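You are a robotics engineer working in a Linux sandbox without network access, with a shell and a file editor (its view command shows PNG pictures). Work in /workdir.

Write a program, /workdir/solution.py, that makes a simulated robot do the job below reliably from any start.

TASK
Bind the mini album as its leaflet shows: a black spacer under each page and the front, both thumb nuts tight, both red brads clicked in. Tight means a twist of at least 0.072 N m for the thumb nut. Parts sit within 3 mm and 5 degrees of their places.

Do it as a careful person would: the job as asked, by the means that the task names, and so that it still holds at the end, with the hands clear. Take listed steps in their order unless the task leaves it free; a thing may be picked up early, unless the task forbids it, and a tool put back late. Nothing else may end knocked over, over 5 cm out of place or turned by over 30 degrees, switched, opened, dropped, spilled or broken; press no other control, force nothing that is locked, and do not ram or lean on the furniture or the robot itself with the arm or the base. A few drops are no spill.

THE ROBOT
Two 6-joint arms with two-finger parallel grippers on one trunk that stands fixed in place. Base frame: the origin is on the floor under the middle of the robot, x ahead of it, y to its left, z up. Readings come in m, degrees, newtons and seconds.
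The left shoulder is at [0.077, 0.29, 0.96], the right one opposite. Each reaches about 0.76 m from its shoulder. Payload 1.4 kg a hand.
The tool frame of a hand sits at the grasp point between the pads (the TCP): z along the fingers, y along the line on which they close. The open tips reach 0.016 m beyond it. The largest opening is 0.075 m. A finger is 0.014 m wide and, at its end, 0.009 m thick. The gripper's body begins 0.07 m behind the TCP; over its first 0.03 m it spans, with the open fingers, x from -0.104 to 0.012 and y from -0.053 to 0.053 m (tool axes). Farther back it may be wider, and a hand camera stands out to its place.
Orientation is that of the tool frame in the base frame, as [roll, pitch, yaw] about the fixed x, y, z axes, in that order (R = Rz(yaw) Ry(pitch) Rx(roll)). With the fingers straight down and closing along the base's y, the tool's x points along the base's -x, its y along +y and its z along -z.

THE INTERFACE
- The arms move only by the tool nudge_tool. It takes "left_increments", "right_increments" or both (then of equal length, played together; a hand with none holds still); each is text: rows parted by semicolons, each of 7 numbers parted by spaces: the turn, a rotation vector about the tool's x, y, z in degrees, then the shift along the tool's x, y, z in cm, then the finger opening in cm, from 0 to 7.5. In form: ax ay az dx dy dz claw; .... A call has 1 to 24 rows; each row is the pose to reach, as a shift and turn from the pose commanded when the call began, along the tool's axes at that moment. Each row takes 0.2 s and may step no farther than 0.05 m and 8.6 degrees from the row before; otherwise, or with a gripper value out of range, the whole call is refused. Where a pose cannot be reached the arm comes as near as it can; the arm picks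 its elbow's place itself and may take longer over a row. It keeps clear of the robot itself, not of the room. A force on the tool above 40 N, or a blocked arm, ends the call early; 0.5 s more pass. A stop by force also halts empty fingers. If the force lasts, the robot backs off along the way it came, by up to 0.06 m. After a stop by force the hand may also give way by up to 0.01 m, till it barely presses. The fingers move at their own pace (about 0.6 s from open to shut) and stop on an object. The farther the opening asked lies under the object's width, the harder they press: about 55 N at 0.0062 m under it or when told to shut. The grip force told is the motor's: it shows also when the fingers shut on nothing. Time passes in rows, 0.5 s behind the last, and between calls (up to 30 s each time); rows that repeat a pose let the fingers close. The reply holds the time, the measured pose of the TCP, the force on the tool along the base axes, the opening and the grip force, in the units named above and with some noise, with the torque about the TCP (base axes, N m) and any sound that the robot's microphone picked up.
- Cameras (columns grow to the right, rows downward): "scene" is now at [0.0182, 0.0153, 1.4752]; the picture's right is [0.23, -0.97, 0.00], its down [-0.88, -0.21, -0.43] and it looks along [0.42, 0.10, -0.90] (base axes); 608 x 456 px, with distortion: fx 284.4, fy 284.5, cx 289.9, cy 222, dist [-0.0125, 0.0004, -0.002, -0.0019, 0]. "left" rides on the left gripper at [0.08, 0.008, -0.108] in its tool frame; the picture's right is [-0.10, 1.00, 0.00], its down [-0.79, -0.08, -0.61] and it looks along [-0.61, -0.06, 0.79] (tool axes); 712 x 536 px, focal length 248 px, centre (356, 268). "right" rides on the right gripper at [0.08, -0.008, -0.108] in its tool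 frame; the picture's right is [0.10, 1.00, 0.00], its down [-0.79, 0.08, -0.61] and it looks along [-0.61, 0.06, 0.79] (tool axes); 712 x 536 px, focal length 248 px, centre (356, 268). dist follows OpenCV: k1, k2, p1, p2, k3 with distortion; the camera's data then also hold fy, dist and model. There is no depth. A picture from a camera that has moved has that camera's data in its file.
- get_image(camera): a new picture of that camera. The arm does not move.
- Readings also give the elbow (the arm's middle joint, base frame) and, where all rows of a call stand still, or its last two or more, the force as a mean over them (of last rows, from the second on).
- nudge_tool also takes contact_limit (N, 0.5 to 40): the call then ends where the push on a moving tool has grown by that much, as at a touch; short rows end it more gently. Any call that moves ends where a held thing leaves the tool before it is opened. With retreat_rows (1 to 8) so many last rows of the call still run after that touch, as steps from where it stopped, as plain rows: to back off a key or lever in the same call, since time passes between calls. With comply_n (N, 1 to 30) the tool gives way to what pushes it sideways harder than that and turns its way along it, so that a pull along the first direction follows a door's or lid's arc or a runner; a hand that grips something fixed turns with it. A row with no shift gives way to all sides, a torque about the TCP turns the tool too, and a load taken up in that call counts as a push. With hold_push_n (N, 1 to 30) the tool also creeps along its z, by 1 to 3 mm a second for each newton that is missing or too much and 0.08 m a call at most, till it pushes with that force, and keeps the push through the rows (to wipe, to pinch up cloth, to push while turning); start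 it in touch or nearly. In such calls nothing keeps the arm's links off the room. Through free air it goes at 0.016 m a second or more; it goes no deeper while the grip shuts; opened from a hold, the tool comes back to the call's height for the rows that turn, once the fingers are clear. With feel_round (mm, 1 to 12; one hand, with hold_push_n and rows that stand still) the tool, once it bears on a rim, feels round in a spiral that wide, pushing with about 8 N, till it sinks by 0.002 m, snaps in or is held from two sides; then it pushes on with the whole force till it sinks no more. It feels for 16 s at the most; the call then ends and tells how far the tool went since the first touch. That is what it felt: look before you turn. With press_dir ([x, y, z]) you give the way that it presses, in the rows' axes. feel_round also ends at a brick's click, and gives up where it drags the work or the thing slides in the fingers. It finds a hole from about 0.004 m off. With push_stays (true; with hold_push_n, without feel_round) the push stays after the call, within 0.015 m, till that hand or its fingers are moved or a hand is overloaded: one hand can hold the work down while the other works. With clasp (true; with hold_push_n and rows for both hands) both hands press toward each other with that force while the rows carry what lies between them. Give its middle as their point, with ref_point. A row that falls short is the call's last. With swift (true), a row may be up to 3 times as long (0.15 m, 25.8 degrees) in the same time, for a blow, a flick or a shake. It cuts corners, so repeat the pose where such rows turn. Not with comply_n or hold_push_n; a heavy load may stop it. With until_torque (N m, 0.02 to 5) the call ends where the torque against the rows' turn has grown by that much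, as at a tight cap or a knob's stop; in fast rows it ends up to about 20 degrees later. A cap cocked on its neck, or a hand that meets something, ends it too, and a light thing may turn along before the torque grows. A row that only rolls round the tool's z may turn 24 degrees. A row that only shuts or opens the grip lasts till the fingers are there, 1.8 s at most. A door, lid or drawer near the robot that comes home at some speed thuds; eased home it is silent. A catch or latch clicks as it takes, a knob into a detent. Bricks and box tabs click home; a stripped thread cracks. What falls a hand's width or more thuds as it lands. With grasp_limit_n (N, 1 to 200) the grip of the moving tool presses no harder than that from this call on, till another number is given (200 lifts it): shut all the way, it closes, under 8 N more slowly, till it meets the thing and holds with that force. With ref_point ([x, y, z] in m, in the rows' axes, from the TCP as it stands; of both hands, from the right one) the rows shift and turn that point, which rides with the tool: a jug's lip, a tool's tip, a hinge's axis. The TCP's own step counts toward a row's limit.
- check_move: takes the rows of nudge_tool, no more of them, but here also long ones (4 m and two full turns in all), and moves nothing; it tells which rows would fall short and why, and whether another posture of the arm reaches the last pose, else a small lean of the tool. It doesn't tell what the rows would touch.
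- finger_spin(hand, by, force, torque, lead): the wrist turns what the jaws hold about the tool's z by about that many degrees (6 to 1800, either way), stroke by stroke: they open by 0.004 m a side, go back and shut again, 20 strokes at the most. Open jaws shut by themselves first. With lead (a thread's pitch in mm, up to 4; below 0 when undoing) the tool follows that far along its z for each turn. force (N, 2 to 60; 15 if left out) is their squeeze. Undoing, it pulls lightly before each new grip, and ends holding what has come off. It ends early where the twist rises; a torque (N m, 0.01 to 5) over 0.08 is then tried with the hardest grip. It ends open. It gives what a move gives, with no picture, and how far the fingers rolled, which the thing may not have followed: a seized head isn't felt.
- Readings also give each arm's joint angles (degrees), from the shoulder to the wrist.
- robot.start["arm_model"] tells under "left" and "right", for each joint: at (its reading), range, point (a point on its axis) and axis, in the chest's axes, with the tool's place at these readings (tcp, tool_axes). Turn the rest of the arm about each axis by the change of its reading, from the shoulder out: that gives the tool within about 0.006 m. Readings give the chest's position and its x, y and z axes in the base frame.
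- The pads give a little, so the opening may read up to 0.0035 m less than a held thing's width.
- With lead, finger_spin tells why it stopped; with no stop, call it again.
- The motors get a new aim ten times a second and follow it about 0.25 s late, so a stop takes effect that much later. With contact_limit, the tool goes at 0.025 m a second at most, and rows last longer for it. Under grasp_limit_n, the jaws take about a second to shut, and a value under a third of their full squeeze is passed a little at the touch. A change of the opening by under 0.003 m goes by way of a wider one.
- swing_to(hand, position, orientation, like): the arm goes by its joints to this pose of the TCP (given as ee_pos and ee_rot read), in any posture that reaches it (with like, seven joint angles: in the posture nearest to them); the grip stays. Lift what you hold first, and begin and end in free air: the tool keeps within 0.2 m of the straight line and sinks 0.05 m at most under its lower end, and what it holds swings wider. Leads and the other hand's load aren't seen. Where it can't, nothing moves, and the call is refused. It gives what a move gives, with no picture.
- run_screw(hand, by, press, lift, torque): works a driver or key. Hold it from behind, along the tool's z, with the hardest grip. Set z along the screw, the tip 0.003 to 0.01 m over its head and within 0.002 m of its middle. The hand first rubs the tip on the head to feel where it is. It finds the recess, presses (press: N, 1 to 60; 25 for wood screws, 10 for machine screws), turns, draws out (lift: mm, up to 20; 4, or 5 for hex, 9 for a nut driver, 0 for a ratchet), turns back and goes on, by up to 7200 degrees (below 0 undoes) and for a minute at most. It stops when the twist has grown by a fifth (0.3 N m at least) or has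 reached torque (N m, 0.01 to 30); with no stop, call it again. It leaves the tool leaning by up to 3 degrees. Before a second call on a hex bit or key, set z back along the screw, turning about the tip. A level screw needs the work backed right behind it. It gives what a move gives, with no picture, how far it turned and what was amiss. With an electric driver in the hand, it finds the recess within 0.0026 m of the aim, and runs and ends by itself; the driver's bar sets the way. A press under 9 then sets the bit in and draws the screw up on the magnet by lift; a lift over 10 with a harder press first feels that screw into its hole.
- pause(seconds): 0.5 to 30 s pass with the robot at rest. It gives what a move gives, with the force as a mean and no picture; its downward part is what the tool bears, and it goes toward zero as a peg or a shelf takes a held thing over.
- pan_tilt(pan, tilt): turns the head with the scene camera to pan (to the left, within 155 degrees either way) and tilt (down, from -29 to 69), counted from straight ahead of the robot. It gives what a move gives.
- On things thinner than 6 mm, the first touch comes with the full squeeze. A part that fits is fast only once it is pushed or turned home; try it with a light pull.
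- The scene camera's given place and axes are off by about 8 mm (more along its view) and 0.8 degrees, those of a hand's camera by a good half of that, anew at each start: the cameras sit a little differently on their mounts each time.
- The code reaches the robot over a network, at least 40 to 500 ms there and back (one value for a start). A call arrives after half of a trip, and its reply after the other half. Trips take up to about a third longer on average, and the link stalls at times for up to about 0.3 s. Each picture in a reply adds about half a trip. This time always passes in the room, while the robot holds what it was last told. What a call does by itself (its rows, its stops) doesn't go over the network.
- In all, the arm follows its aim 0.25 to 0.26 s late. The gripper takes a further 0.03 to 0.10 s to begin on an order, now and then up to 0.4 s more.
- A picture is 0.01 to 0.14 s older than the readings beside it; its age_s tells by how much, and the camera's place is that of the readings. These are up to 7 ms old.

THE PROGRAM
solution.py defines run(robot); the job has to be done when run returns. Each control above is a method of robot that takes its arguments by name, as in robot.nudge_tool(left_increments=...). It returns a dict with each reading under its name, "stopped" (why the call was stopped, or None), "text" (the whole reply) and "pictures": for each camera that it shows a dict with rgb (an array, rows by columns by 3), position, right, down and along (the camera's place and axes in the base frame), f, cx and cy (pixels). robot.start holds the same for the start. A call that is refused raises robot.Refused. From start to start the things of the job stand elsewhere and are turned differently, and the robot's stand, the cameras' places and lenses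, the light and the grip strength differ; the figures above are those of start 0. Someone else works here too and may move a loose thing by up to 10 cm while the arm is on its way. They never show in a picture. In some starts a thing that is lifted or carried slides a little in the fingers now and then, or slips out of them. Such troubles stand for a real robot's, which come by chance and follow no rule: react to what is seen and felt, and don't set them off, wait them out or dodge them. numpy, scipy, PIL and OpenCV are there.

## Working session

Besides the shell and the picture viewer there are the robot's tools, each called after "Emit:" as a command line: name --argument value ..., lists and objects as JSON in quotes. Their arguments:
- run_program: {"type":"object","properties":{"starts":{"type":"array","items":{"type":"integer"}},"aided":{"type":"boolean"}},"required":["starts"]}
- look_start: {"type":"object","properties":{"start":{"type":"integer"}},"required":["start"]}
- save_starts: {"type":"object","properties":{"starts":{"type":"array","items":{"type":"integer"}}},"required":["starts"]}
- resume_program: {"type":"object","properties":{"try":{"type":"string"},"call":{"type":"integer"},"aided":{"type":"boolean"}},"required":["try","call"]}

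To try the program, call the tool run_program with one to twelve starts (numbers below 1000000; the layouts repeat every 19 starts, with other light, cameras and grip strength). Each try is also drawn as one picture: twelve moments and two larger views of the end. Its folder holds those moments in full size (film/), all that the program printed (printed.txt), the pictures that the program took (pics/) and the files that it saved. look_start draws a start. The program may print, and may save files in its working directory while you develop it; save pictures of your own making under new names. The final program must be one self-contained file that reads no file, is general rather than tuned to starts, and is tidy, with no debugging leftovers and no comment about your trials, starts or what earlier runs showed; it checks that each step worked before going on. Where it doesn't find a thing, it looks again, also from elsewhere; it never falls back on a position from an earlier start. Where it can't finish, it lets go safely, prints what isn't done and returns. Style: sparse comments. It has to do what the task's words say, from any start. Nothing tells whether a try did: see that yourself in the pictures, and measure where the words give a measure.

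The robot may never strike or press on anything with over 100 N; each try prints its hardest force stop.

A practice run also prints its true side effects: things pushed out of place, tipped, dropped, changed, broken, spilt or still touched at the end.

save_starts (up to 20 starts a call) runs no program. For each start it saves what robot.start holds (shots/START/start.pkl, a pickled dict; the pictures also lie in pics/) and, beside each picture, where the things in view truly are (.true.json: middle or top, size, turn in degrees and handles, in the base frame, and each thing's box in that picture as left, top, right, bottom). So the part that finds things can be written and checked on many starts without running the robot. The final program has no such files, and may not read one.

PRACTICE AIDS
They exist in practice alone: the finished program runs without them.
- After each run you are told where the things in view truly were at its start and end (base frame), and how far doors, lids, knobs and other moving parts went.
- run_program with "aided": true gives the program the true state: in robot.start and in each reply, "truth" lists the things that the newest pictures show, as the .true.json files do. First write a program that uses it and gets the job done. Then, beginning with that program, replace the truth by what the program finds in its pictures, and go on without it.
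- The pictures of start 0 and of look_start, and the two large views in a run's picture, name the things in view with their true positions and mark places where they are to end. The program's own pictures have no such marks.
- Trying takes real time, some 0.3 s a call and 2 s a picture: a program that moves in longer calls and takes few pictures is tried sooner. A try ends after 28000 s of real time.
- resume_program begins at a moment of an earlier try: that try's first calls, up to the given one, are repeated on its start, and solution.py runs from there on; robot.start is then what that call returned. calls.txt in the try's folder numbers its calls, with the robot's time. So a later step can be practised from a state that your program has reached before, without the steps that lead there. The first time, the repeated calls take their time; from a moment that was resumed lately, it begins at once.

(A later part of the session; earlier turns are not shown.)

View /workdir/v/a.png

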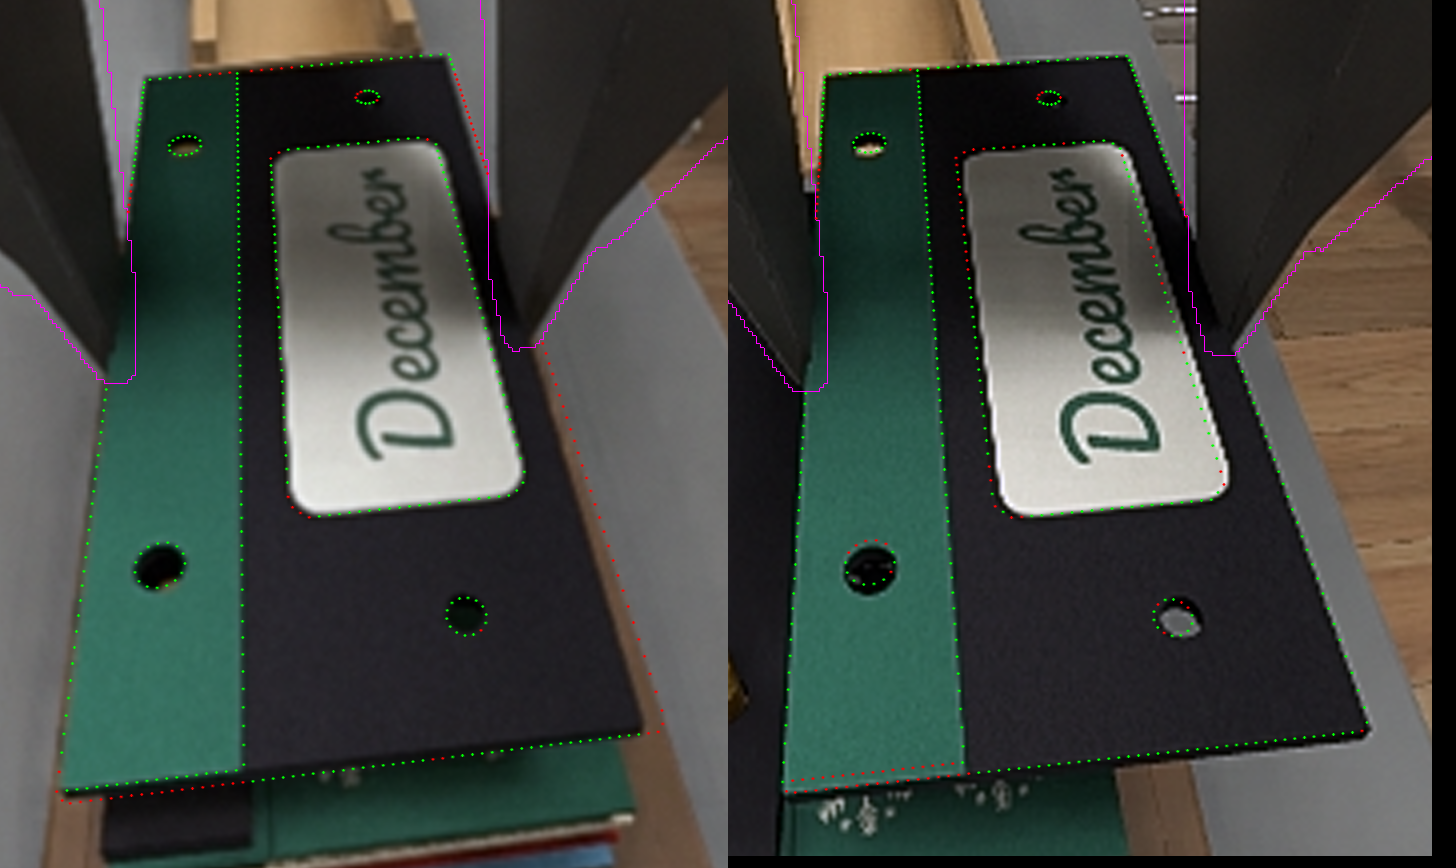

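```bash
cd /workdir && ls && wc -l src/*.py && cat src/a_geom.py && cat src/b_vision.py
```

```text
P.pkl
__pycache__
an1.py
an10.py
an11.py
an12.py
an13.py
an14.py
an15.py
an16.py
an17.py
an18.py
an19.py
an2.py
an20.py
an21.py
an22.py
an23.py
an24.py
an25.py
an3.py
an30.npz
an30.py
an31.py
an32.py
an4.py
an5.py
an6.py
an7.py
an8.py
an9.py
build.sh
cal.pkl
dims.py
kin.py
lib.py
mont.py
pics
replay.py
res.sh
runs
shots
solution.py
src
src_v1
src_v2
start0
tr.sh
v
x1.py
x2.py
xs.py
   73 src/a_geom.py
  302 src/b_vision.py
  273 src/c_motion.py
  474 src/d_task.py
  193 src/e_knobs.py
  174 src/z_debug.py
 1489 total
"""Binds the mini album: spacers, pages and front onto the posts, then the thumb nuts and the brads."""
from collections import namedtuple
from functools import lru_cache

import cv2
import numpy as np
from scipy.ndimage import uniform_filter1d
from scipy.spatial.transform import Rotation

MM = 1e-3
DEG = np.pi / 180
norm = np.linalg.norm
inv = np.linalg.inv


class Trouble(Exception):
    """A step did not work out."""


# ---------------------------------------------------------------- poses (4 x 4)

def pose(p=(0, 0, 0), turn=(0, 0, 0)):
    T = np.eye(4)
    T[:3, :3] = cv2.Rodrigues(np.asarray(turn, float))[0]
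    T[:3, 3] = p
    return T


def level(p, yaw):
    return pose(p, (0, 0, yaw))


def apply(T, points):
    return np.asarray(points, float) @ T[:3, :3].T + T[:3, 3]


def turn_of(T):
    sine = np.array([T[2, 1] - T[1, 2], T[0, 2] - T[2, 0], T[1, 0] - T[0, 1]]) / 2
    cosine = (T[0, 0] + T[1, 1] + T[2, 2] - 1) / 2
    if cosine < -.9:
        return Rotation.from_matrix(T[:3, :3]).as_rotvec()
    return sine / np.sinc(np.arctan2(norm(sine), cosine) / np.pi)


def twist(T):
    return np.r_[T[:3, 3], turn_of(T)]


def yaw_of(T):
    return np.arctan2(T[1, 0], T[0, 0])


def lean_of(T):
    return np.arccos(np.clip(T[2, 2], -1, 1))


def wrap(angle):
    return (angle + np.pi) % (2 * np.pi) - np.pi


def moved(T, shift):
    T = T.copy()
    T[:3, 3] += shift
    return T


def hand_pose(p, heading, tilt=0.0):
    """Fingers down and leaning toward the heading, with the camera behind them."""
    return level(p, heading) @ pose(turn=(0, np.pi - tilt, 0))


def spread(xy, z, lean, yaw):
    return np.array([xy * MM, xy * MM, z * MM, lean * DEG, lean * DEG, yaw * DEG])


# ---------------------------------------------------------------- the parts (mm; z = 0 is the top face)

COLOURS = dict(
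    table=(1, 1, 1), blue=(.57, .91, 1.15), green=(.22, .48, .4), red=(1.33, .3, .26), cream=(1.6, 1.48, 1.25),
    black=(.24, .23, .26), label=(1.5, 1.5, 1.42), kraft=(1.25, .98, .62), walnut=(.88, .66, .51),
    pine=(1.15, .9, .64), brass=(.9, .65, .2), photo=(1.05, 1.13, 1.05), hole=(.15, .14, .13))

# A convex solid or flat mark. Its outline is sought where `colour` ends (side 1) or where `around` ends (side -1).
Shape = namedtuple('Shape', 'points colour side around weight')


def shape(points, colour, side=1, around=None, weight=1.0):
    return Shape(np.asarray(points, float) * MM, colour, side, around, weight)


def placed(shapes, T, weight=1.0):
    return [s._replace(points=apply(T, s.points), weight=s.weight * weight) for s in shapes]


def box(x0, x1, y0, y1, z0, z1, bevel=0.0):
    flat = [(x, y) for x in (x0, x1) for y in (y0 + bevel, y1 - bevel)]
    flat += [(x, y) for x in (x0 + bevel, x1 - bevel) for y in (y0, y1)] if bevel else []
    return [(x, y, z) for x, y in flat for z in {z0, z1}]


def lathe(x, y, profile):
    angles = np.arange(24) * np.pi / 12
    return [(x + r * np.cos(a), y + r * np.sin(a), z) for r, z in profile for a in angles]


HALF_LENGTH, HALF_WIDTH, HOLE_X, HOLE_Y = 62.5, 29.0, 40.0, 20.6
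BRAD_X, BRAD_Y = 50.0, -12.0
CARD, STRIP, COVER, PANEL = 2.0, 4.0, 3.0, 4.0
POST, HOLDER_DEPTH = 39.3, 14.3
TIP = 16.0


def holes(x, y, radius, around):
    return [shape(lathe(s * x, y, [(radius, 0)]), 'hole', -1, around, 2.0) for s in (-1, 1)]


def panel(colour):
    return shape(box(-33.85, 33.85, -24.8, 8.9, 0, PANEL), 'photo', -1, colour, 0.5)


def page_model(colour):
    card = shape(box(-HALF_LENGTH, HALF_LENGTH, -HALF_WIDTH, HALF_WIDTH, -CARD, 0), colour)
    return [card, *holes(HOLE_X, HOLE_Y, 2.8, colour), panel(colour)]


def front_model():
    return [shape(box(-HALF_LENGTH, HALF_LENGTH, -HALF_WIDTH, HALF_WIDTH, -COVER, 0), 'black'),
            shape(box(-HALF_LENGTH, HALF_LENGTH, 11.5, HALF_WIDTH, 0, 0), 'green'),
            shape(box(-36, 36, -22, 6, 0, 0, 2), 'label'),
            *holes(HOLE_X, HOLE_Y, 2.8, 'green'), *holes(BRAD_X, BRAD_Y, 2.1, 'black')]


def spacer_model():
    return [shape(box(-HALF_LENGTH, HALF_LENGTH, -8, 8, -STRIP, 0), 'black'), *holes(HOLE_X, 0, 2.8, 'black')]


def posts(foot):
    profile = [(2.25, foot), (2.5, POST - 1.6), (1.2, POST)]
    return [shape(lathe(s * HOLE_X, HOLE_Y, profile), 'brass', weight=2.0) for s in (-1, 1)]


def back_model():
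    layers = ((1.8, -3.05), (.55, -3.6), (0, -4.85), (0, 1.3 - HOLDER_DEPTH), (1.3, -HOLDER_DEPTH))
    holder = [p for i, z in layers for p in box(i - 77.5, 77.5 - i, i - 44, 44 - i, z, z, 1.4 - .6 * i)]
    return [shape(holder, 'walnut'),
            shape(box(-HALF_LENGTH, HALF_LENGTH, -HALF_WIDTH, HALF_WIDTH, 0, 0), 'kraft'), panel('kraft')]


def nut_model():
    return [shape(lathe(0, 0, [(9, 0), (9, 10.8), (5.4, 13.3)]), 'brass')]


def brad_model():
    return [shape(lathe(0, 0, [(7.2, 0), (7.2, 8), (4.3, 10)]), 'red')]


def gripper_model(width):
    """Fingers and body in the tool frame; only the fingertips are true enough to measure by."""
    tip = box(-5.9, 5.9, 0, 2.65, TIP, TIP) + box(-27.2, 6.2, 0, 7.2, -11, -11)
    root = box(-26, 7, 0, 8, -9, -9) + box(-55, -55, 0, 20, -60, -47) + box(2, 12, 0, 27, -68, -58) + [(2, 31, -50)]
    fingers = [shape((np.array(part) + (0, width / 2 / MM + .2, 0)) * (1, s, 1), 'black', side)
               for part, side in ((tip, 1), (root, 0)) for s in (-1, 1)]
    return fingers + [shape(box(-104, 14, -53, 53, -100, -70), 'black', 0)]


# ---------------------------------------------------------------- pictures

def tone(rgb):
    """Brightness and two hues, scaled so that a distance of 1 is a usual scatter of one material."""
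    g = np.log(np.asarray(rgb, np.float32) + .15)
    hue = g[..., ::2] - g[..., 1:2]
    hue /= np.sqrt(1 + (hue ** 2).sum(-1, keepdims=True) / .36)
    return np.concatenate([g.mean(-1, keepdims=True) / .3, hue / .11], -1)


TONES = {name: tone(rgb) for name, rgb in COLOURS.items()}


def fill_hull(mask, pixels, grow=0):
    hull = cv2.convexHull(np.round(np.clip(pixels, -2000, 2000) * 8).astype(np.int32))
    cv2.fillConvexPoly(mask, hull, 1, shift=3)
    if grow:
        cv2.polylines(mask, [hull], True, 1, 2 * grow, shift=3)


def camera_of(picture):
    axes = np.array([picture['right'], picture['down'], picture['along']], float).T
    return pose(picture['position'], Rotation.from_matrix(axes).as_rotvec())


class View:
    """A picture with its camera's pose, in colours relative to the grey of the table."""

    def __init__(self, picture, camera):
        self.picture = picture
        self.raw = np.asarray(picture['rgb'], np.float32)
        self.camera, self.link = camera, None
        self.f = np.array([picture['f'], picture.get('fy', picture['f'])])
        self.centre = np.array([picture['cx'], picture['cy']], float)
        self.dist = picture.get('dist')
        self.hidden = np.zeros(self.raw.shape[:2], np.uint8)
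        self.rgb = self.raw / 120

    def pixels(self, points):
        """Pixels of points given in the camera's frame."""
        q = points[..., :2] / np.maximum(points[..., 2:], 1e-3)
        if self.dist is not None:
            k1, k2, p1, p2, k3 = self.dist
            x, y = np.moveaxis(np.clip(q, -2.5, 2.5), -1, 0)
            r = x * x + y * y
            q = np.stack([x * k + 2 * p1 * x * y + p2 * (r + 2 * x * x),
                          y * k + 2 * p2 * x * y + p1 * (r + 2 * y * y)], -1)
        return q * self.f + self.centre

    def project(self, points):
        return self.pixels(apply(inv(self.camera), points))

    def sample(self, pixels):
        """Colours at a grid of pixels, and whether they can be seen."""
        u = np.asarray(pixels, np.float32)
        rgb = cv2.remap(self.rgb, u, None, cv2.INTER_CUBIC, borderMode=cv2.BORDER_REPLICATE)
        return np.maximum(rgb, 0), cv2.remap(self.hidden, u, None, cv2.INTER_NEAREST, borderValue=1) == 0

    def hide(self, shapes, T, grow=2):
        for s in shapes:
            fill_hull(self.hidden, self.project(apply(T, s.points)), grow)

    def plan(self, centre, radius, step):
        """The level plane through centre as seen from above: colours, visibility and points."""
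        ticks = np.arange(-int(radius / step), int(radius / step) + 1) * step
        x, y = np.meshgrid(ticks, ticks)
        points = np.dstack([x, y, 0 * x]) + centre
        return (*self.sample(self.project(points)), points)

    def balance(self, centre, radius):
        self.rgb = self.raw / 120
        rgb, seen, _ = self.plan(centre, radius, radius / 50)
        rgb = rgb[seen]
        t = tone(rgb)
        grey = (abs(t[:, 1:]).max(1) < 2.2) & (rgb.mean(1) > .45)
        if grey.sum() > 100:
            rgb, t = rgb[grey], t[grey] * (1.5, 2.5, 2.5)
            seeds = t[::max(len(t) // 150, 1)]
            near = ((t[None] - seeds[:, None]) ** 2).sum(-1) < 1
            self.rgb = self.rgb / np.median(rgb[near[near.sum(1).argmax()]], axis=0)
        return self


# ---------------------------------------------------------------- finding and measuring

Fit = namedtuple('Fit', 'T info score seen')


def outline(view, shapes, T):
    """Points on the visible outlines (in the model's frame), with their outward normals in the picture."""
    covered = view.hidden.copy()
    found = []
    for s in reversed(shapes):
        u = view.pixels(apply(T, s.points))
        a = cv2.convexHull(u.astype(np.float32), returnPoints=False).ravel()
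        if s.side and len(a) > 2:
            b = np.roll(a, -1)
            length = norm(u[b] - u[a], axis=1) + 1e-9
            ends = np.r_[0, np.cumsum(length)]
            at = np.linspace(0, ends[-1], int(np.clip(ends[-1] / 2.5, 14, 400)), endpoint=False)
            k = np.searchsorted(ends, at, 'right') - 1
            part = ((at - ends[k]) / length[k])[:, None]
            points = s.points[a[k]] * (1 - part) + s.points[b[k]] * part
            along = ((u[b] - u[a]) / length[:, None])[k]
            normals = along[:, ::-1] * (1, -1)
            normals *= np.sign((normals * (u[a[k]] - u.mean(0))).sum(1))[:, None] * s.side
            v = view.pixels(apply(T, points)).astype(np.float32)
            free = cv2.remap(covered, v[None], None, cv2.INTER_NEAREST, borderValue=1)[0] == 0
            found.append((s, points[free], normals[free]))
        fill_hull(covered, u, 1)
    return found


def trace(view, s, pixels, normals, reach):
    """How far along each normal the shape's edge lies, and how sure that is."""
    steps = np.arange(-reach - 2, reach + 2.1, .5)
    rgb, seen = view.sample(pixels[:, None] + steps[:, None] * normals[:, None])
    rgb = uniform_filter1d(rgb, 3, axis=0, mode='nearest') if len(rgb) > 30 else rgb
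    slope = norm(rgb[:, 5:-3] - rgb[:, 3:-5], axis=-1)
    inside, outside = tone(rgb[:, :-8]), tone(rgb[:, 8:])
    own = TONES[s.colour if s.side > 0 else s.around]
    own = (own + np.median(inside[:, :len(steps) // 2 - 4].reshape(-1, 3), axis=0)) / 2
    like = [1 / (1 + (((t - own) * (.7, 1, 1)) ** 2).sum(-1) / 3) for t in (inside, outside)]
    strength = np.minimum(slope / (rgb[:, 4:-4].mean(-1) + .2), .35) + .1 * slope
    score = strength * like[0] * np.clip(1 + 2 * (like[0] - like[1]), .1, 1.5)
    score *= np.exp(-(steps[4:-4] / reach) ** 2) * seen[:, :-8] * seen[:, 8:]
    peak = (slope[:, 1:-1] >= slope[:, :-2]) & (slope[:, 1:-1] >= slope[:, 2:])
    score = score[:, 1:-1] * peak
    row, k = np.arange(len(rgb)), score.argmax(1)
    a, b, c = slope[row, k], slope[row, k + 1], slope[row, k + 2]
    offset = steps[k + 5] + .25 * (a - c) / np.minimum(a - 2 * b + c, -1e-6)
    return offset, np.clip((score[row, k] - .03) / .15, 0, 1)


def fit(view, shapes, start, sigma, reaches=(5, 4, 3, 2, 1.5)):
    """Moves a model from `start` (give or take sigma, along its own axes) onto the edges in the picture."""
    base = inv(view.camera) @ start
    x = np.zeros(6)
    info, score, seen = np.zeros((6, 6)), 0.0, 0
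    for reach in reaches:
        T = base @ pose(x[:3], x[3:])
        rows = []
        for s, points, normals in outline(view, shapes, T):
            if len(points) > 2:
                u = view.pixels(apply(T, points))
                offset, sure = trace(view, s, u, normals, reach)
                rows.append(np.c_[points, normals, offset, sure, np.full(len(u), s.weight)])
        if not rows:
            break
        points, normals, offset, sure, weight = np.split(np.vstack(rows), [3, 5, 6, 7], axis=1)
        offset, sure, weight = offset.ravel(), sure.ravel(), weight.ravel()
        u = view.pixels(apply(T, points))
        J = np.stack([((view.pixels(apply(T @ pose(d[:3], d[3:]), points)) - u) * normals).sum(1)
                      for d in np.eye(6) * 1e-5], 1) / 1e-5
        step = np.zeros(6)
        for width in (1.5 * reach, reach, max(.7 * reach, 1.3), max(.5 * reach, 1.3)):
            miss = offset - J @ step
            w = sure * weight * np.maximum(1 - (miss / width) ** 2, 0) ** 2
            info = J.T @ (J * w[:, None])
            step = np.linalg.solve(info + np.diag(sigma ** -2.0), J.T @ (w * offset) - x / sigma ** 2)
        x = twist(pose(x[:3], x[3:]) @ pose(step[:3], step[3:]))
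        score, seen = np.average((sure > .3) & (abs(miss) < 1), weights=weight), len(u)
    return Fit(start @ pose(x[:3], x[3:]), info, score, seen)


def search(view, shapes, centre, radius, yaws, count=1, step=2 * MM, apart=20 * MM):
    """Level poses near centre at which the model's top view matches the picture, best first."""
    size = max(norm(s.points[:, :2], axis=1).max() for s in shapes) + 6 * MM
    rgb, seen, points = view.plan(centre, radius + size, step)
    tones = tone(rgb)
    names = sorted({s.colour for s in shapes})
    likeness = [np.where(seen, 1 / (1 + ((tones - TONES[n]) ** 2).sum(-1) / 4) - .4, 0).astype(np.float32)
                for n in names]
    n = int(size / step)
    best, best_yaw = np.full(seen.shape, -9.0), np.zeros(seen.shape)
    for yaw in yaws:
        label = np.full((2 * n + 1, 2 * n + 1), -1)
        for s in shapes:
            mask = np.zeros(label.shape, np.uint8)
            fill_hull(mask, apply(level((0, 0, 0), yaw), s.points)[:, :2] / step + n)
            label[mask > 0] = names.index(s.colour)
        body = (label >= 0).astype(np.uint8)
        rim = cv2.dilate(body, np.ones((5, 5), np.uint8)) - body
        total = 0
        for k, like in enumerate(likeness):
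            kernel = (label == k) / body.sum() - (.4 * rim / rim.sum() if names[k] == shapes[0].colour else 0)
            total = total + cv2.filter2D(like, -1, kernel.astype(np.float32), borderType=cv2.BORDER_CONSTANT)
        best_yaw[total > best] = yaw
        best = np.maximum(best, total)
    best[norm(points - centre, axis=-1) > radius] = -9
    found = []
    for _ in range(count):
        k = np.unravel_index(best.argmax(), best.shape)
        found.append((best[k], level(points[k], best_yaw[k])))
        best[norm(points - points[k], axis=-1) < apart] = -9
    return found


def measure(view, shapes, guess, radius=0.0, turn=12):
    """A fit from the guess, or from the best match within radius and so many degrees of it."""
    if radius:
        yaws = yaw_of(guess) + np.arange(-turn, turn + 1, 4) * DEG
        guess = search(view, shapes, guess[:3, 3], radius, yaws)[0][1]
        guess = fit(view, shapes, guess, spread(6, 8, 3, 4), (12, 10, 8, 6, 4, 3)).T
    return fit(view, shapes, guess, spread(3, 3, 1.5, 2), (7, 5, 4, 3, 2, 1.5))


def best_of(fits):
    return max(fits, key=lambda f: f.score)
```

```bash
cd /workdir && cat src/c_motion.py && cat src/z_debug.py && cat build.sh tr.sh x2.py
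```

```text
# ---------------------------------------------------------------- the arms

JOINTS = [0, 1, 3, 4, 5, 6]
OPEN = .075
FRICTION = np.array([.17, .5, .24, .15, .24, .27]) * DEG     # how far each joint trails its aim
CREEP = np.array([.2, .19, .3, .3, .28, .35]) * DEG         # the travel over which that builds up
STIFFNESS = np.array([80, 80, 80, 10, 10, 10])              # N m per radian
PLAY = .14 * DEG                                            # how far the first link trails its motor
PLATE_EDGE, PLATE_TOP = .171, -.105                         # the mounting plate, in the chest's frame
CAMERA_BOX = np.array(box(62, 98, -26, 26, -126, -90)) * MM
# Errors of an arm's readings: joint zeros, sag, place of the base, seat of the gripper, and a passing rest.
PASSING = spread(.8, .8, .35, .2)
ERRORS = np.r_[[2 * DEG] * 9, [12 * MM] * 3, spread(1.5, 1.5, .6, .6), PASSING]


def slack_after(slack, change):
    """The joints' friction (-1 to 1) after a further turn."""
    way = np.sign(change)
    return way + (slack - way) * np.exp(-abs(change) / CREEP)


def motors_for(goal, link, motor):
    """The motors' angles that bring the links to `goal`, in spite of the first joint's play."""
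    turn = goal[0] - link[0]
    return np.r_[goal[0] + PLAY * np.sign(turn) if abs(turn) > .035 * DEG else motor[0], goal[1:]]


@lru_cache(maxsize=None)
def hand_points(width):
    """Points all over the hand and its camera, in the tool frame."""
    half = width / 2 / MM + 29
    solids = [s.points for s in gripper_model(width)] + [CAMERA_BOX, np.array(box(-72, 0, -half, half, -60, -29)) * MM]
    return np.vstack([(t * p[:, None] + (1 - t) * p).reshape(-1, 3) for p in solids for t in (.17, .33, .5)])


class Arm:
    """One arm with its camera. It learns its own errors, so that poses here are true ones."""

    def __init__(self, robot, side):
        self.robot, self.side = robot, side
        start = robot.start
        model = start['arm_model'][side]
        self.chest = pose(start['chest position'], Rotation.from_matrix(np.array(start['chest axes']).T).as_rotvec())
        axes = np.array(model['axis'], float)[JOINTS] @ self.chest[:3, :3].T
        self.axes = axes / norm(axes, axis=1)[:, None]
        self.points = apply(self.chest, np.array(model['point'])[JOINTS])
        self.screws = np.zeros((6, 4, 4))
        self.screws[:, :3, :3] = np.cross(np.eye(3), self.axes[:, None])
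        self.screws[:, :3, 3] = np.cross(self.points, self.axes)
        self.zero = np.radians(model['at'])[JOINTS]
        self.low, self.high = np.radians(model['range'])[JOINTS].T
        self.home = self.chest @ pose(model['tcp'], Rotation.from_matrix(np.array(model['tool_axes']).T).as_rotvec())
        self.errors, self.doubt = np.zeros(len(ERRORS)), np.diag(ERRORS ** 2)
        self.q, self.read = self.zero, self.home
        self.slack, self.lag, self.load = np.zeros(6), 0.0, np.zeros(6)
        self.claw = OPEN
        self.calibrated = self.parked = False
        self.held = None
        self.sense(start)
        self.mount = inv(self.read) @ camera_of(start['pictures'][side])

    def chain(self, q):
        """The tool's pose at joint angles q, and its Jacobian."""
        angles = (q - self.zero)[:, None, None]
        frames = np.eye(4) + np.sin(angles) * self.screws + (1 - np.cos(angles)) * self.screws @ self.screws
        for k in range(1, 6):
            frames[k] = frames[k - 1] @ frames[k]
        T = frames[5] @ self.home
        axes = (frames[:, :3, :3] @ self.axes[..., None])[..., 0].T
        arms = T[:3, 3:] - (frames[:, :3, :3] @ self.points[..., None])[..., 0].T - frames[:, :3, 3].T
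        return T, np.vstack([axes[[1, 2, 0]] * arms[[2, 0, 1]] - axes[[2, 0, 1]] * arms[[1, 2, 0]], axes])

    def actual(self, q, errors=None):
        e = self.errors if errors is None else errors
        q = q + e[:6]
        q[1:4] += e[6:9] * self.chain(q)[1][2, 1:4]
        T = self.chain(q)[0] @ pose(e[12:15], e[15:18])
        T[:3, :3] = pose(turn=e[21:24])[:3, :3] @ T[:3, :3]
        return moved(T, e[9:12] + e[18:21])

    def link(self):
        return self.q - np.eye(6)[0] * PLAY * self.lag

    def tool(self):
        return self.actual(self.link())

    def solve(self, target, seed=None, model=None):
        """Joint angles for a pose of the tool, or None if it is out of reach."""
        model = model or self.actual
        q = self.guess(target) if seed is None else seed
        for _ in range(16):
            T = model(q)
            miss = np.r_[target[:3, 3] - T[:3, 3], turn_of(target @ T.T)]
            if norm(miss) < 3e-5:
                return q
            J = self.chain(q)[1]
            step = np.linalg.solve(J.T @ J + 1e-6 * np.eye(6), J.T @ miss)
            q = np.clip(q + step * min(1, .5 / abs(step).max()), self.low, self.high)
        return None

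    def bearing(self, T):
        return np.arctan2(*(T[1::-1, 3] - self.points[0, 1::-1]))

    def guess(self, target):
        def bearings(T):
            return self.bearing(T), wrap(np.arctan2(-T[0, 1], T[1, 1]) - self.bearing(T))

        q = np.array([0, 45, 85, 45, 90, 0]) * DEG
        change = np.subtract(bearings(target), bearings(self.chain(q)[0]))
        q[[0, 5]] += wrap(change) * np.sign(self.axes[[0, 5], 2])
        return np.clip(q, self.low, self.high)

    def ease(self, target, width=OPEN):
        """How far (in degrees) a pose keeps from the joints' limits; negative if it cannot be taken."""
        q = self.solve(target)
        if q is None:
            return -1.0
        for T in (moved(target, -self.errors[9:12]), self.chain(q)[0]):
            x, _, z = apply(inv(self.chest) @ T, hand_points(width)).T
            if np.maximum(x - PLATE_EDGE, z - PLATE_TOP).min() < 8 * MM:
                return -1.0
        room = np.minimum(q - self.low, self.high - q) / DEG
        return min(room.min(), (self.high[2] - q[2]) / DEG, q[2] / DEG - 12)

    def sense(self, reply):
        turn = Rotation.from_euler('xyz', reply[self.side + '_ee_rot'], degrees=True).as_rotvec()
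        read = pose(reply[self.side + '_ee_pos'], turn)
        q = np.radians(reply[self.side + '_joint angles'])[JOINTS]
        finer = self.solve(read, q, lambda q: self.chain(q)[0])
        q = q if finer is None or abs(finer - q).max() > .5 * DEG else finer
        way = twist(inv(self.read) @ read)
        self.forget(np.exp(-norm(way[:3]) / .08 - norm(way[3:]) / .5))
        self.lag = np.clip(self.lag + (q[0] - self.q[0]) / PLAY, -1, 1)
        self.slack = slack_after(self.slack, q - self.q)
        self.q, self.read, self.reply = q, read, reply
        self.width = reply[self.side + '_gripper_width']

    def forget(self, keep):
        fade = np.r_[np.ones(18), np.full(6, keep)]
        fresh = np.r_[np.full(6, (.05 * DEG) ** 2 * (1 - keep)), np.zeros(12), PASSING ** 2 * (1.03 - keep ** 2)]
        self.errors = self.errors * fade
        self.doubt = self.doubt * np.outer(fade, fade) + np.diag(fresh)

    def send(self, rows, **options):
        """Plays poses given in the tool's frame."""
        text = ';'.join(' '.join('%.4f' % v for v in (*turn_of(T) / DEG, *T[:3, 3] * 100, self.claw * 100)) for T in rows)
        self.sense(self.robot.nudge_tool(**{self.side + '_increments': text}, **options))
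        if self.reply['stopped']:
            self.load = np.zeros(6)
            raise Trouble('the %s arm was stopped: %s' % (self.side, self.reply['stopped']))

    def command(self):
        """The joints' present aim, from which the next rows count; under load it lies beyond what the tool touches."""
        return self.q + self.slack * FRICTION + self.load

    def step(self, goal, pace):
        """One call toward the link angles `goal`, on a straight line, making up for friction and play."""
        change = goal - self.link()
        goal = motors_for(goal, self.link(), self.q)
        begin = self.command()
        aim = goal + slack_after(self.slack, goal - self.q) * FRICTION
        if norm(self.chain(self.q)[1][:3] @ change) < 2 * MM:
            aim -= .2 * (aim - begin + self.load)
        first, last = self.chain(begin)[0], self.chain(aim)[0]
        way = [self.chain(begin + t * (aim - begin))[0] for t in np.linspace(0, 1, 9)]
        angle = max(norm(turn_of(inv(a) @ b)) for a, b in zip(way, way[1:])) * 8
        count = int(np.ceil(max(norm((last - first)[:3, 3]) / pace, angle / (7 * DEG), 1e-3)))
        speeds = np.r_[.5, np.ones(count - 1), .35, .15] if count > 1 or norm((last - first)[:3, 3]) > 3 * MM else np.ones(1)
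        rows = []
        for t in (np.cumsum(speeds) / speeds.sum())[:24]:
            T = self.chain(begin + t * (aim - begin))[0]
            T[:3, 3] = first[:3, 3] + t * (last - first)[:3, 3]
            rows.append(inv(first) @ T)
        self.load = np.zeros(6)
        self.send(rows)

    def miss(self, target):
        off = twist(inv(target) @ self.tool())
        return max(norm(off[:3]), norm(off[3:]) * .05)

    def angles(self, target, seed=None):
        goal = self.solve(target, seed)
        if goal is None:
            raise Trouble('a pose is out of reach')
        return goal

    def go(self, target, within=4 * MM, pace=35 * MM, tries=5, until=None):
        goal, short = self.angles(target), np.zeros(6)
        for _ in range(tries):
            self.step(goal, pace)
            if until() if until else self.miss(target) < within:
                break
            if 'out of reach' in self.reply['text'] and self.miss(target) > 4 * MM:
                raise Trouble('the %s arm falls short of a pose' % self.side)
            before, short = short, goal - self.link()
            first, second = (self.chain(self.q)[1][:3] @ np.c_[before, short]).T
            if norm(first) < 30 * MM and first @ second > (4 * MM) ** 2:
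                self.load = before + short
                break

    def press(self, target, sway=np.zeros((2, 3)), force=0.0, rows=18):
        """Goes to a pose and bears down there, swaying two ways so that what is held can find its way in."""
        start, first = self.tool(), self.chain(self.command())[0]
        way = twist(inv(start) @ target)
        weight = -force * self.chain(self.q)[1][2] / STIFFNESS
        link, motor, slack = self.link(), self.q, self.slack
        poses = []
        for k in range(1, rows + 1):
            t, share = np.clip([k / (.45 * rows), k / (.3 * rows) - 1], 0, 1)
            swing = np.sin(k * np.pi / np.array([3, 4.5])) @ sway * (k < rows)
            goal = self.angles(moved(start @ pose(t * way[:3], t * way[3:]), swing), link)
            turned = motors_for(goal, link, motor)
            link, motor, slack = goal, turned, slack_after(slack, turned - motor)
            aim = motor + slack * FRICTION + share * weight + (1 - (share if force else t)) * self.load
            poses.append(inv(first) @ self.chain(aim)[0])
        self.send(poses)
        self.load = aim - self.q - self.slack * FRICTION

    def relax(self):
        if self.load.any():
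            self.step(self.link(), 8 * MM)

    def rise(self, height):
        """Straight up to a height, as far as the arm reaches."""
        gap = height - self.tool()[2, 3]
        while gap > 3 * MM and self.solve(moved(self.tool(), (0, 0, gap))) is None:
            gap -= 5 * MM
        if gap > 3 * MM:
            self.go(moved(self.tool(), (0, 0, gap)), tries=1, pace=20 * MM)

    def grip(self, width, force=None):
        self.claw = float(np.clip(width, 0, OPEN))
        self.send([np.eye(4)] * 2, **({'grasp_limit_n': force} if force else {}))

    def look(self, table):
        tool = self.tool()
        view = View(self.robot.get_image(camera=self.side)['pictures'][self.side], tool @ self.mount)
        view.link = self.link()
        view.hide(gripper_model(self.width), tool)
        return view.balance(np.r_[tool[:2, 3], table], .15)

    def learn(self, view, found, known):
        """A thing known to be at `known` was found elsewhere: that is the arm's own error (a Kalman step)."""
        relative = inv(view.camera) @ found.T
        noise = 5 * inv(found.info + np.diag(spread(50, 50, 30, 30) ** -2)) + np.diag(spread(.15, .25, .1, .05) ** 2)

        def offset(errors):
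            return twist(inv(known) @ self.actual(view.link, errors) @ self.mount @ relative)

        errors = self.errors
        for again in range(3):
            here = offset(errors)
            H = np.stack([offset(errors + d) - here for d in np.eye(len(errors)) * 1e-5], 1) / 1e-5
            news = here + H @ (self.errors - errors)
            surprise = news @ np.linalg.solve(H @ self.doubt @ H.T + noise, news)
            if surprise > 25 and not again:
                self.doubt[18:, 18:] += np.diag(PASSING ** 2) * surprise / 12
            gain = self.doubt @ H.T @ inv(H @ self.doubt @ H.T + noise)
            errors = self.errors - gain @ news
        self.errors, self.doubt = errors, self.doubt - gain @ H @ self.doubt
        view.camera = self.actual(view.link) @ self.mount

    def seat_camera(self, views):
        """Finds the camera's true seat on the hand from the open fingers, which stand out in the mean of the views."""
        mean = View(dict(views[0].picture, rgb=np.mean([v.raw for v in views], axis=0)), self.mount)
        fingers = placed(gripper_model(OPEN), inv(self.mount))
        found = fit(mean, fingers, self.mount, spread(5, 5, .4, .4), (14, 12, 10, 7, 5, 3, 2, 1.5))
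        if found.score < .7:
            return False
        self.mount = self.mount @ inv(found.T) @ self.mount
        return True


# ---- dev only
import pickle, traceback, time as _time
np.set_printoptions(suppress=True, linewidth=200, precision=2)
_U = spread(1, 1, 1, 1)
_S = dict(n=0, job=None, depth=0, t=0)
_LOG = []
_F = open('trace.txt', 'w')


def _p(*a):
    print('%5.0f' % _S['t'], ' ' * _S['depth'], *a, flush=True, file=_F)


def _draw(view, items, sc=2, pad=25):
    im = cv2.resize(np.clip(view.rgb[..., ::-1] * 125, 0, 255).astype('u1'), None, fx=sc, fy=sc, interpolation=cv2.INTER_CUBIC); U = []
    for shapes, C, hidden in items:
        keep = view.hidden; view.hidden = hidden
        for s, p, n in outline(view, shapes, C):
            if len(p) < 3: continue
            u = view.pixels(apply(C, p)); o, w = trace(view, s, u, n, 2); U.append(u)
            for a, b, c in zip(u, o, w): cv2.circle(im, tuple(np.round(((a + .5) * sc - .5) * 4).astype(int)), 3, (0, 255, 0) if c > .3 and abs(b) < 1 else (0, 0, 255), -1, cv2.LINE_AA, 2)
        view.hidden = keep
    return im


def _flush():
    v = _S.get('view')
    if v is not None and v.fits:
        items = [(s, C, h) for sc, s, C, h in v.fits.values()]
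        im = _draw(v, items)
        cv2.imwrite('o%03d.jpg' % v.num, im if v.dist is not None else im[::-1, ::-1][230:, 200:-200], [1, 85])
    _S['view'] = None


_init0 = View.__init__
def _init(self, picture, camera):
    _init0(self, picture, camera); _flush(); _S['n'] += 1; self.num = _S['n']; self.fits = {}; _S['view'] = self
View.__init__ = _init
_fit0 = fit
def fit(view, shapes, start, sigma, reaches=(5, 4, 3, 2, 1.5)):
    f = _fit0(view, shapes, start, sigma, reaches)
    k = (shapes[0].colour, len(shapes))
    if reaches[-1] <= 1.5:
        if f.score >= view.fits.get(k, (0,))[0]: view.fits[k] = (f.score, shapes, inv(view.camera) @ f.T, view.hidden.copy())
        _LOG.append(('fit', view.num, k, view.camera, start, f))
        if _S.get('quiet') != view.num or 1: _S.setdefault('fits', []).append((view.num, k[0], round(f.score, 2), f.seen, twist(inv(start) @ f.T) / _U))
    return f
_look0 = Arm.look
def _look(self, table):
    v = _look0(self, table)
    _LOG.append(('look', v.num, self.side, v.picture if _KEEP else None, v.camera, self.tool(), self.mount, self.width, self.q, self.lag, self.read, self.held, table, _S['t']))
    return v
Arm.look = _look
_KEEP = False


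def _fits():
    F = _S.pop('fits', [])
    best = {}
    for f in F: best.setdefault(f[:2], []).append(f)
    for k, L in best.items():
        b = max(L, key=lambda f: f[2]); _p('  o%03d' % b[0], *b[1:], '(%d fits)' % len(L) if len(L) > 1 else '')


def _wrap(cls, name, after=None, before=None, nest=True):
    if not hasattr(cls, name): return
    f0 = getattr(cls, name)
    def f(self, *a, **k):
        if before: _fits(); _p(name, before(self, *a, **k))
        _S['depth'] += nest
        try: r = f0(self, *a, **k)
        except Trouble as e:
            _fits(); _p(name, 'TROUBLE', e); raise
        finally: _S['depth'] -= nest
        if after: _fits(); _p(name, '->', after(self, r, *a, **k))
        return r
    setattr(cls, name, f)


def _xyz(T): return 'None' if T is None else '%s yaw %.1f lean %.1f' % (np.round(T[:3, 3] * 1000, 1), yaw_of(T) / DEG, lean_of(T) / DEG)
_sense0 = Arm.sense
def _sense(self, reply):
    _sense0(self, reply); _S['t'] = reply['t']
    _LOG.append(('sense', self.side, self.q, self.read, reply[self.side + '_wrist_force'], reply[self.side + '_wrist_torque'], self.width, reply['t']))
    txt = reply['text']
    for line in txt.split('\n'):
        if line.strip() and not line.startswith(('t:', 'left_', 'right_', 'chest', 'head pan', 'arm_model')) and 'stops so far' not in line and 'joints allow' not in line and _S['calls']: _p('TEXT', line[:600])
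    if reply['stopped']: _p('STOPPED', reply['stopped'])
Arm.sense = _sense
_step0 = Arm.step
def _step(self, goal, pace, **k):
    q0, s0 = self.link(), self.slack
    r = _step0(self, goal, pace, **k)
    _LOG.append(('step', self.side, q0, goal, self.link(), s0))
    _S['steps'] = _S.get('steps', 0) + 1
    return r
Arm.step = _step
def _goafter(self, r, target, *a, **k):
    T = self.tool(); n = _S.pop('steps', 0)
    return '%s x%d off %s %s F %s w %.1f' % (np.round(target[:3, 3] * 1000), n, (T - target)[:3, 3] * 1000, turn_of(T @ inv(target)) / DEG, self.reply[self.side + '_wrist_force'], self.width * 1000)
_wrap(Arm, 'go', _goafter, nest=False)
_wrap(Arm, 'press', _goafter, nest=False)
_wrap(Arm, 'grip', lambda s, r, *a, **k: 'w %.1f f %s' % (s.width * 1000, s.reply[s.side + '_grip_force']), nest=False)
_learn0 = Arm.learn
def _learn(self, view, found, known):
    rel = inv(view.camera) @ found.T; b = twist(inv(known) @ self.actual(view.link) @ self.mount @ rel) / _U
    _learn0(self, view, found, known); _fits()
    _p('learn', b, '->', twist(inv(known) @ view.camera @ rel) / _U)
Arm.learn = _learn
_wrap(Job, 'calibrate', lambda s, r, a: '%s J %s sag %s base %s tool %s' % (a.side, a.errors[:6] / DEG, a.errors[6:9] / DEG, a.errors[9:12] / MM, a.errors[12:18] / _U))
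_wrap(Job, 'find_album', lambda s, r: _xyz(s.album))
_wrap(Job, 'survey', lambda s, r, *a: '\n' + '\n'.join('      %s %s' % (h.name, _xyz(h.T)) for h in s.todo if isinstance(h, Sheet)))
_wrap(Job, 'sight_knob', lambda s, r, arm, k, *a: '%s %s sd %s' % (r, _xyz(k.T), np.sqrt(np.diag(k.doubt)) * 1000), nest=False)
_wrap(Job, 'sight_fellow', lambda s, r, a, b, k: _xyz(k.T))
_wrap(Job, 'tow', lambda s, r, a, b, k: _xyz(k.T))
_wrap(Job, 'scout', lambda s, r, k: _xyz(k.T))
_wrap(Job, 'recover', lambda s, r, k: _xyz(k.T), lambda s, k: k.name)
_wrap(Job, 'plan', lambda s, r, sheet, *a: r and '%s cost %.0f %s grip %s tilt %.0f' % (sheet.name, r[0], r[1].side, np.round(r[2][:3, 3] * 1000), np.degrees(np.arcsin(r[2][2, 0])) * -1), nest=False)
_wrap(Job, 'sight', lambda s, r, arm, sheet, *a: '%s %s' % (r, _xyz(sheet.T)), nest=False)
_wrap(Job, 'check', lambda s, r, arm, part: (s.hole_offsets(arm, part) / MM).ravel() if isinstance(part, Sheet) else twist(inv(s.album @ s.seat(part)) @ arm.tool() @ arm.held) / _U, nest=False)
_wrap(Job, 'take', lambda s, r, *a: r)
_wrap(Job, 'gaps', lambda s, r, *a: r if r is None else r / MM, nest=False)
_wrap(Job, 'pat', None, lambda s, a, *r: r)
def _dump(s, part):
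    keep = s.robot; s.robot = None
    for a in s.arms: a.robot = None; a.reply = {k: v for k, v in a.reply.items() if k != 'pictures'}
    open('state%d.pkl' % _S['calls'], 'wb').write(pickle.dumps(_plain(s)))
    s.robot = keep
    for a in s.arms: a.robot = keep
    return '==== %s call %d' % (part.name, _S['calls'])
def _plain(o):
    if isinstance(o, Shape): return ('@Shape', tuple(o))
    if isinstance(o, Part): return ('@' + type(o).__name__, {k: _plain(v) if k != 'barred' else [] for k, v in vars(o).items()})
    if isinstance(o, (Job, Arm)): return ('@' + type(o).__name__, {k: _plain(v) for k, v in vars(o).items()})
    if isinstance(o, list): return [_plain(v) for v in o]
    return o
def _unplain(o):
    if isinstance(o, tuple) and len(o) == 2 and isinstance(o[0], str) and o[0][0] == '@':
        if o[0] == '@Shape': return Shape(*o[1])
        r = object.__new__(globals()[o[0][1:]]); r.__dict__.update({k: _unplain(v) for k, v in o[1].items()}); return r
    if isinstance(o, list): return [_unplain(v) for v in o]
    return o
for _n in ('bind', 'screw_on', 'click_in'): _wrap(Job, _n, None, _dump)
class _Proxy:
    def __init__(s, r): s.r = r; s.start = r.start; s.Refused = r.Refused
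    def __getattr__(s, n):
        def f(**k):
            _S['calls'] += 1
            return getattr(s.r, n)(**k)
        return f
_S['calls'] = 0
_STATE = None
exec(_EXTRA) if '_EXTRA' in globals() else None
_run0 = run
def run(robot):
    robot = _Proxy(robot)
    try:
        if _STATE is None:
            job = Job(robot)
            if '_patch' in globals(): _patch(job, robot.start)
            job.work()
        else:
            import base64, zlib
            jobs = [(_unplain(pickle.loads(zlib.decompress(base64.b64decode(b)))), n) for n, b in _STATE]
            job, _S['calls'] = min(jobs, key=lambda j: abs(max(a.reply['t'] for a in j[0].arms) - robot.start['t']))
            job.robot = robot
            for a in job.arms:
                a.robot = robot; a.__dict__.setdefault('load', np.zeros(6))
            if '_patch' in globals(): _patch(job, _S['calls'])
            job.work()
    except Exception: _fits(); print(traceback.format_exc()[-700:]); _p(traceback.format_exc())
    _flush(); pickle.dump([tuple(tuple(x) if isinstance(x, Fit) else x for x in l) for l in _LOG], open('log.pkl', 'wb'))
#!/bin/bash
# build.sh dev|final
cd /workdir
if [ "$1" = final ]; then cat src/[a-y]_*.py > solution.py; else cat src/[a-z]_*.py $2 > solution.py; fi
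python3 -m py_compile solution.py && wc -l solution.py
#!/bin/bash
# tr.sh RUN from to [cols]
awk -v a=$2 -v b=$3 '$1+0>=a && $1+0<=b' /workdir/runs/$1/trace.txt | grep -v "learn\|walnut" | sed 's/  */ /g; s/\[ /[/g; s/ \]/]/g' | cut -c1-${4:-150}

def _patch(job, start):
    if any(np.allclose(start['head pan, tilt'], k, atol=.11) for k in ([.5, 64.6], [11.7, 63.5], [-1.2, 63.4], [10.5, 63.4])):
        job.todo = job.todo[8:10] + job.todo[12:]
```

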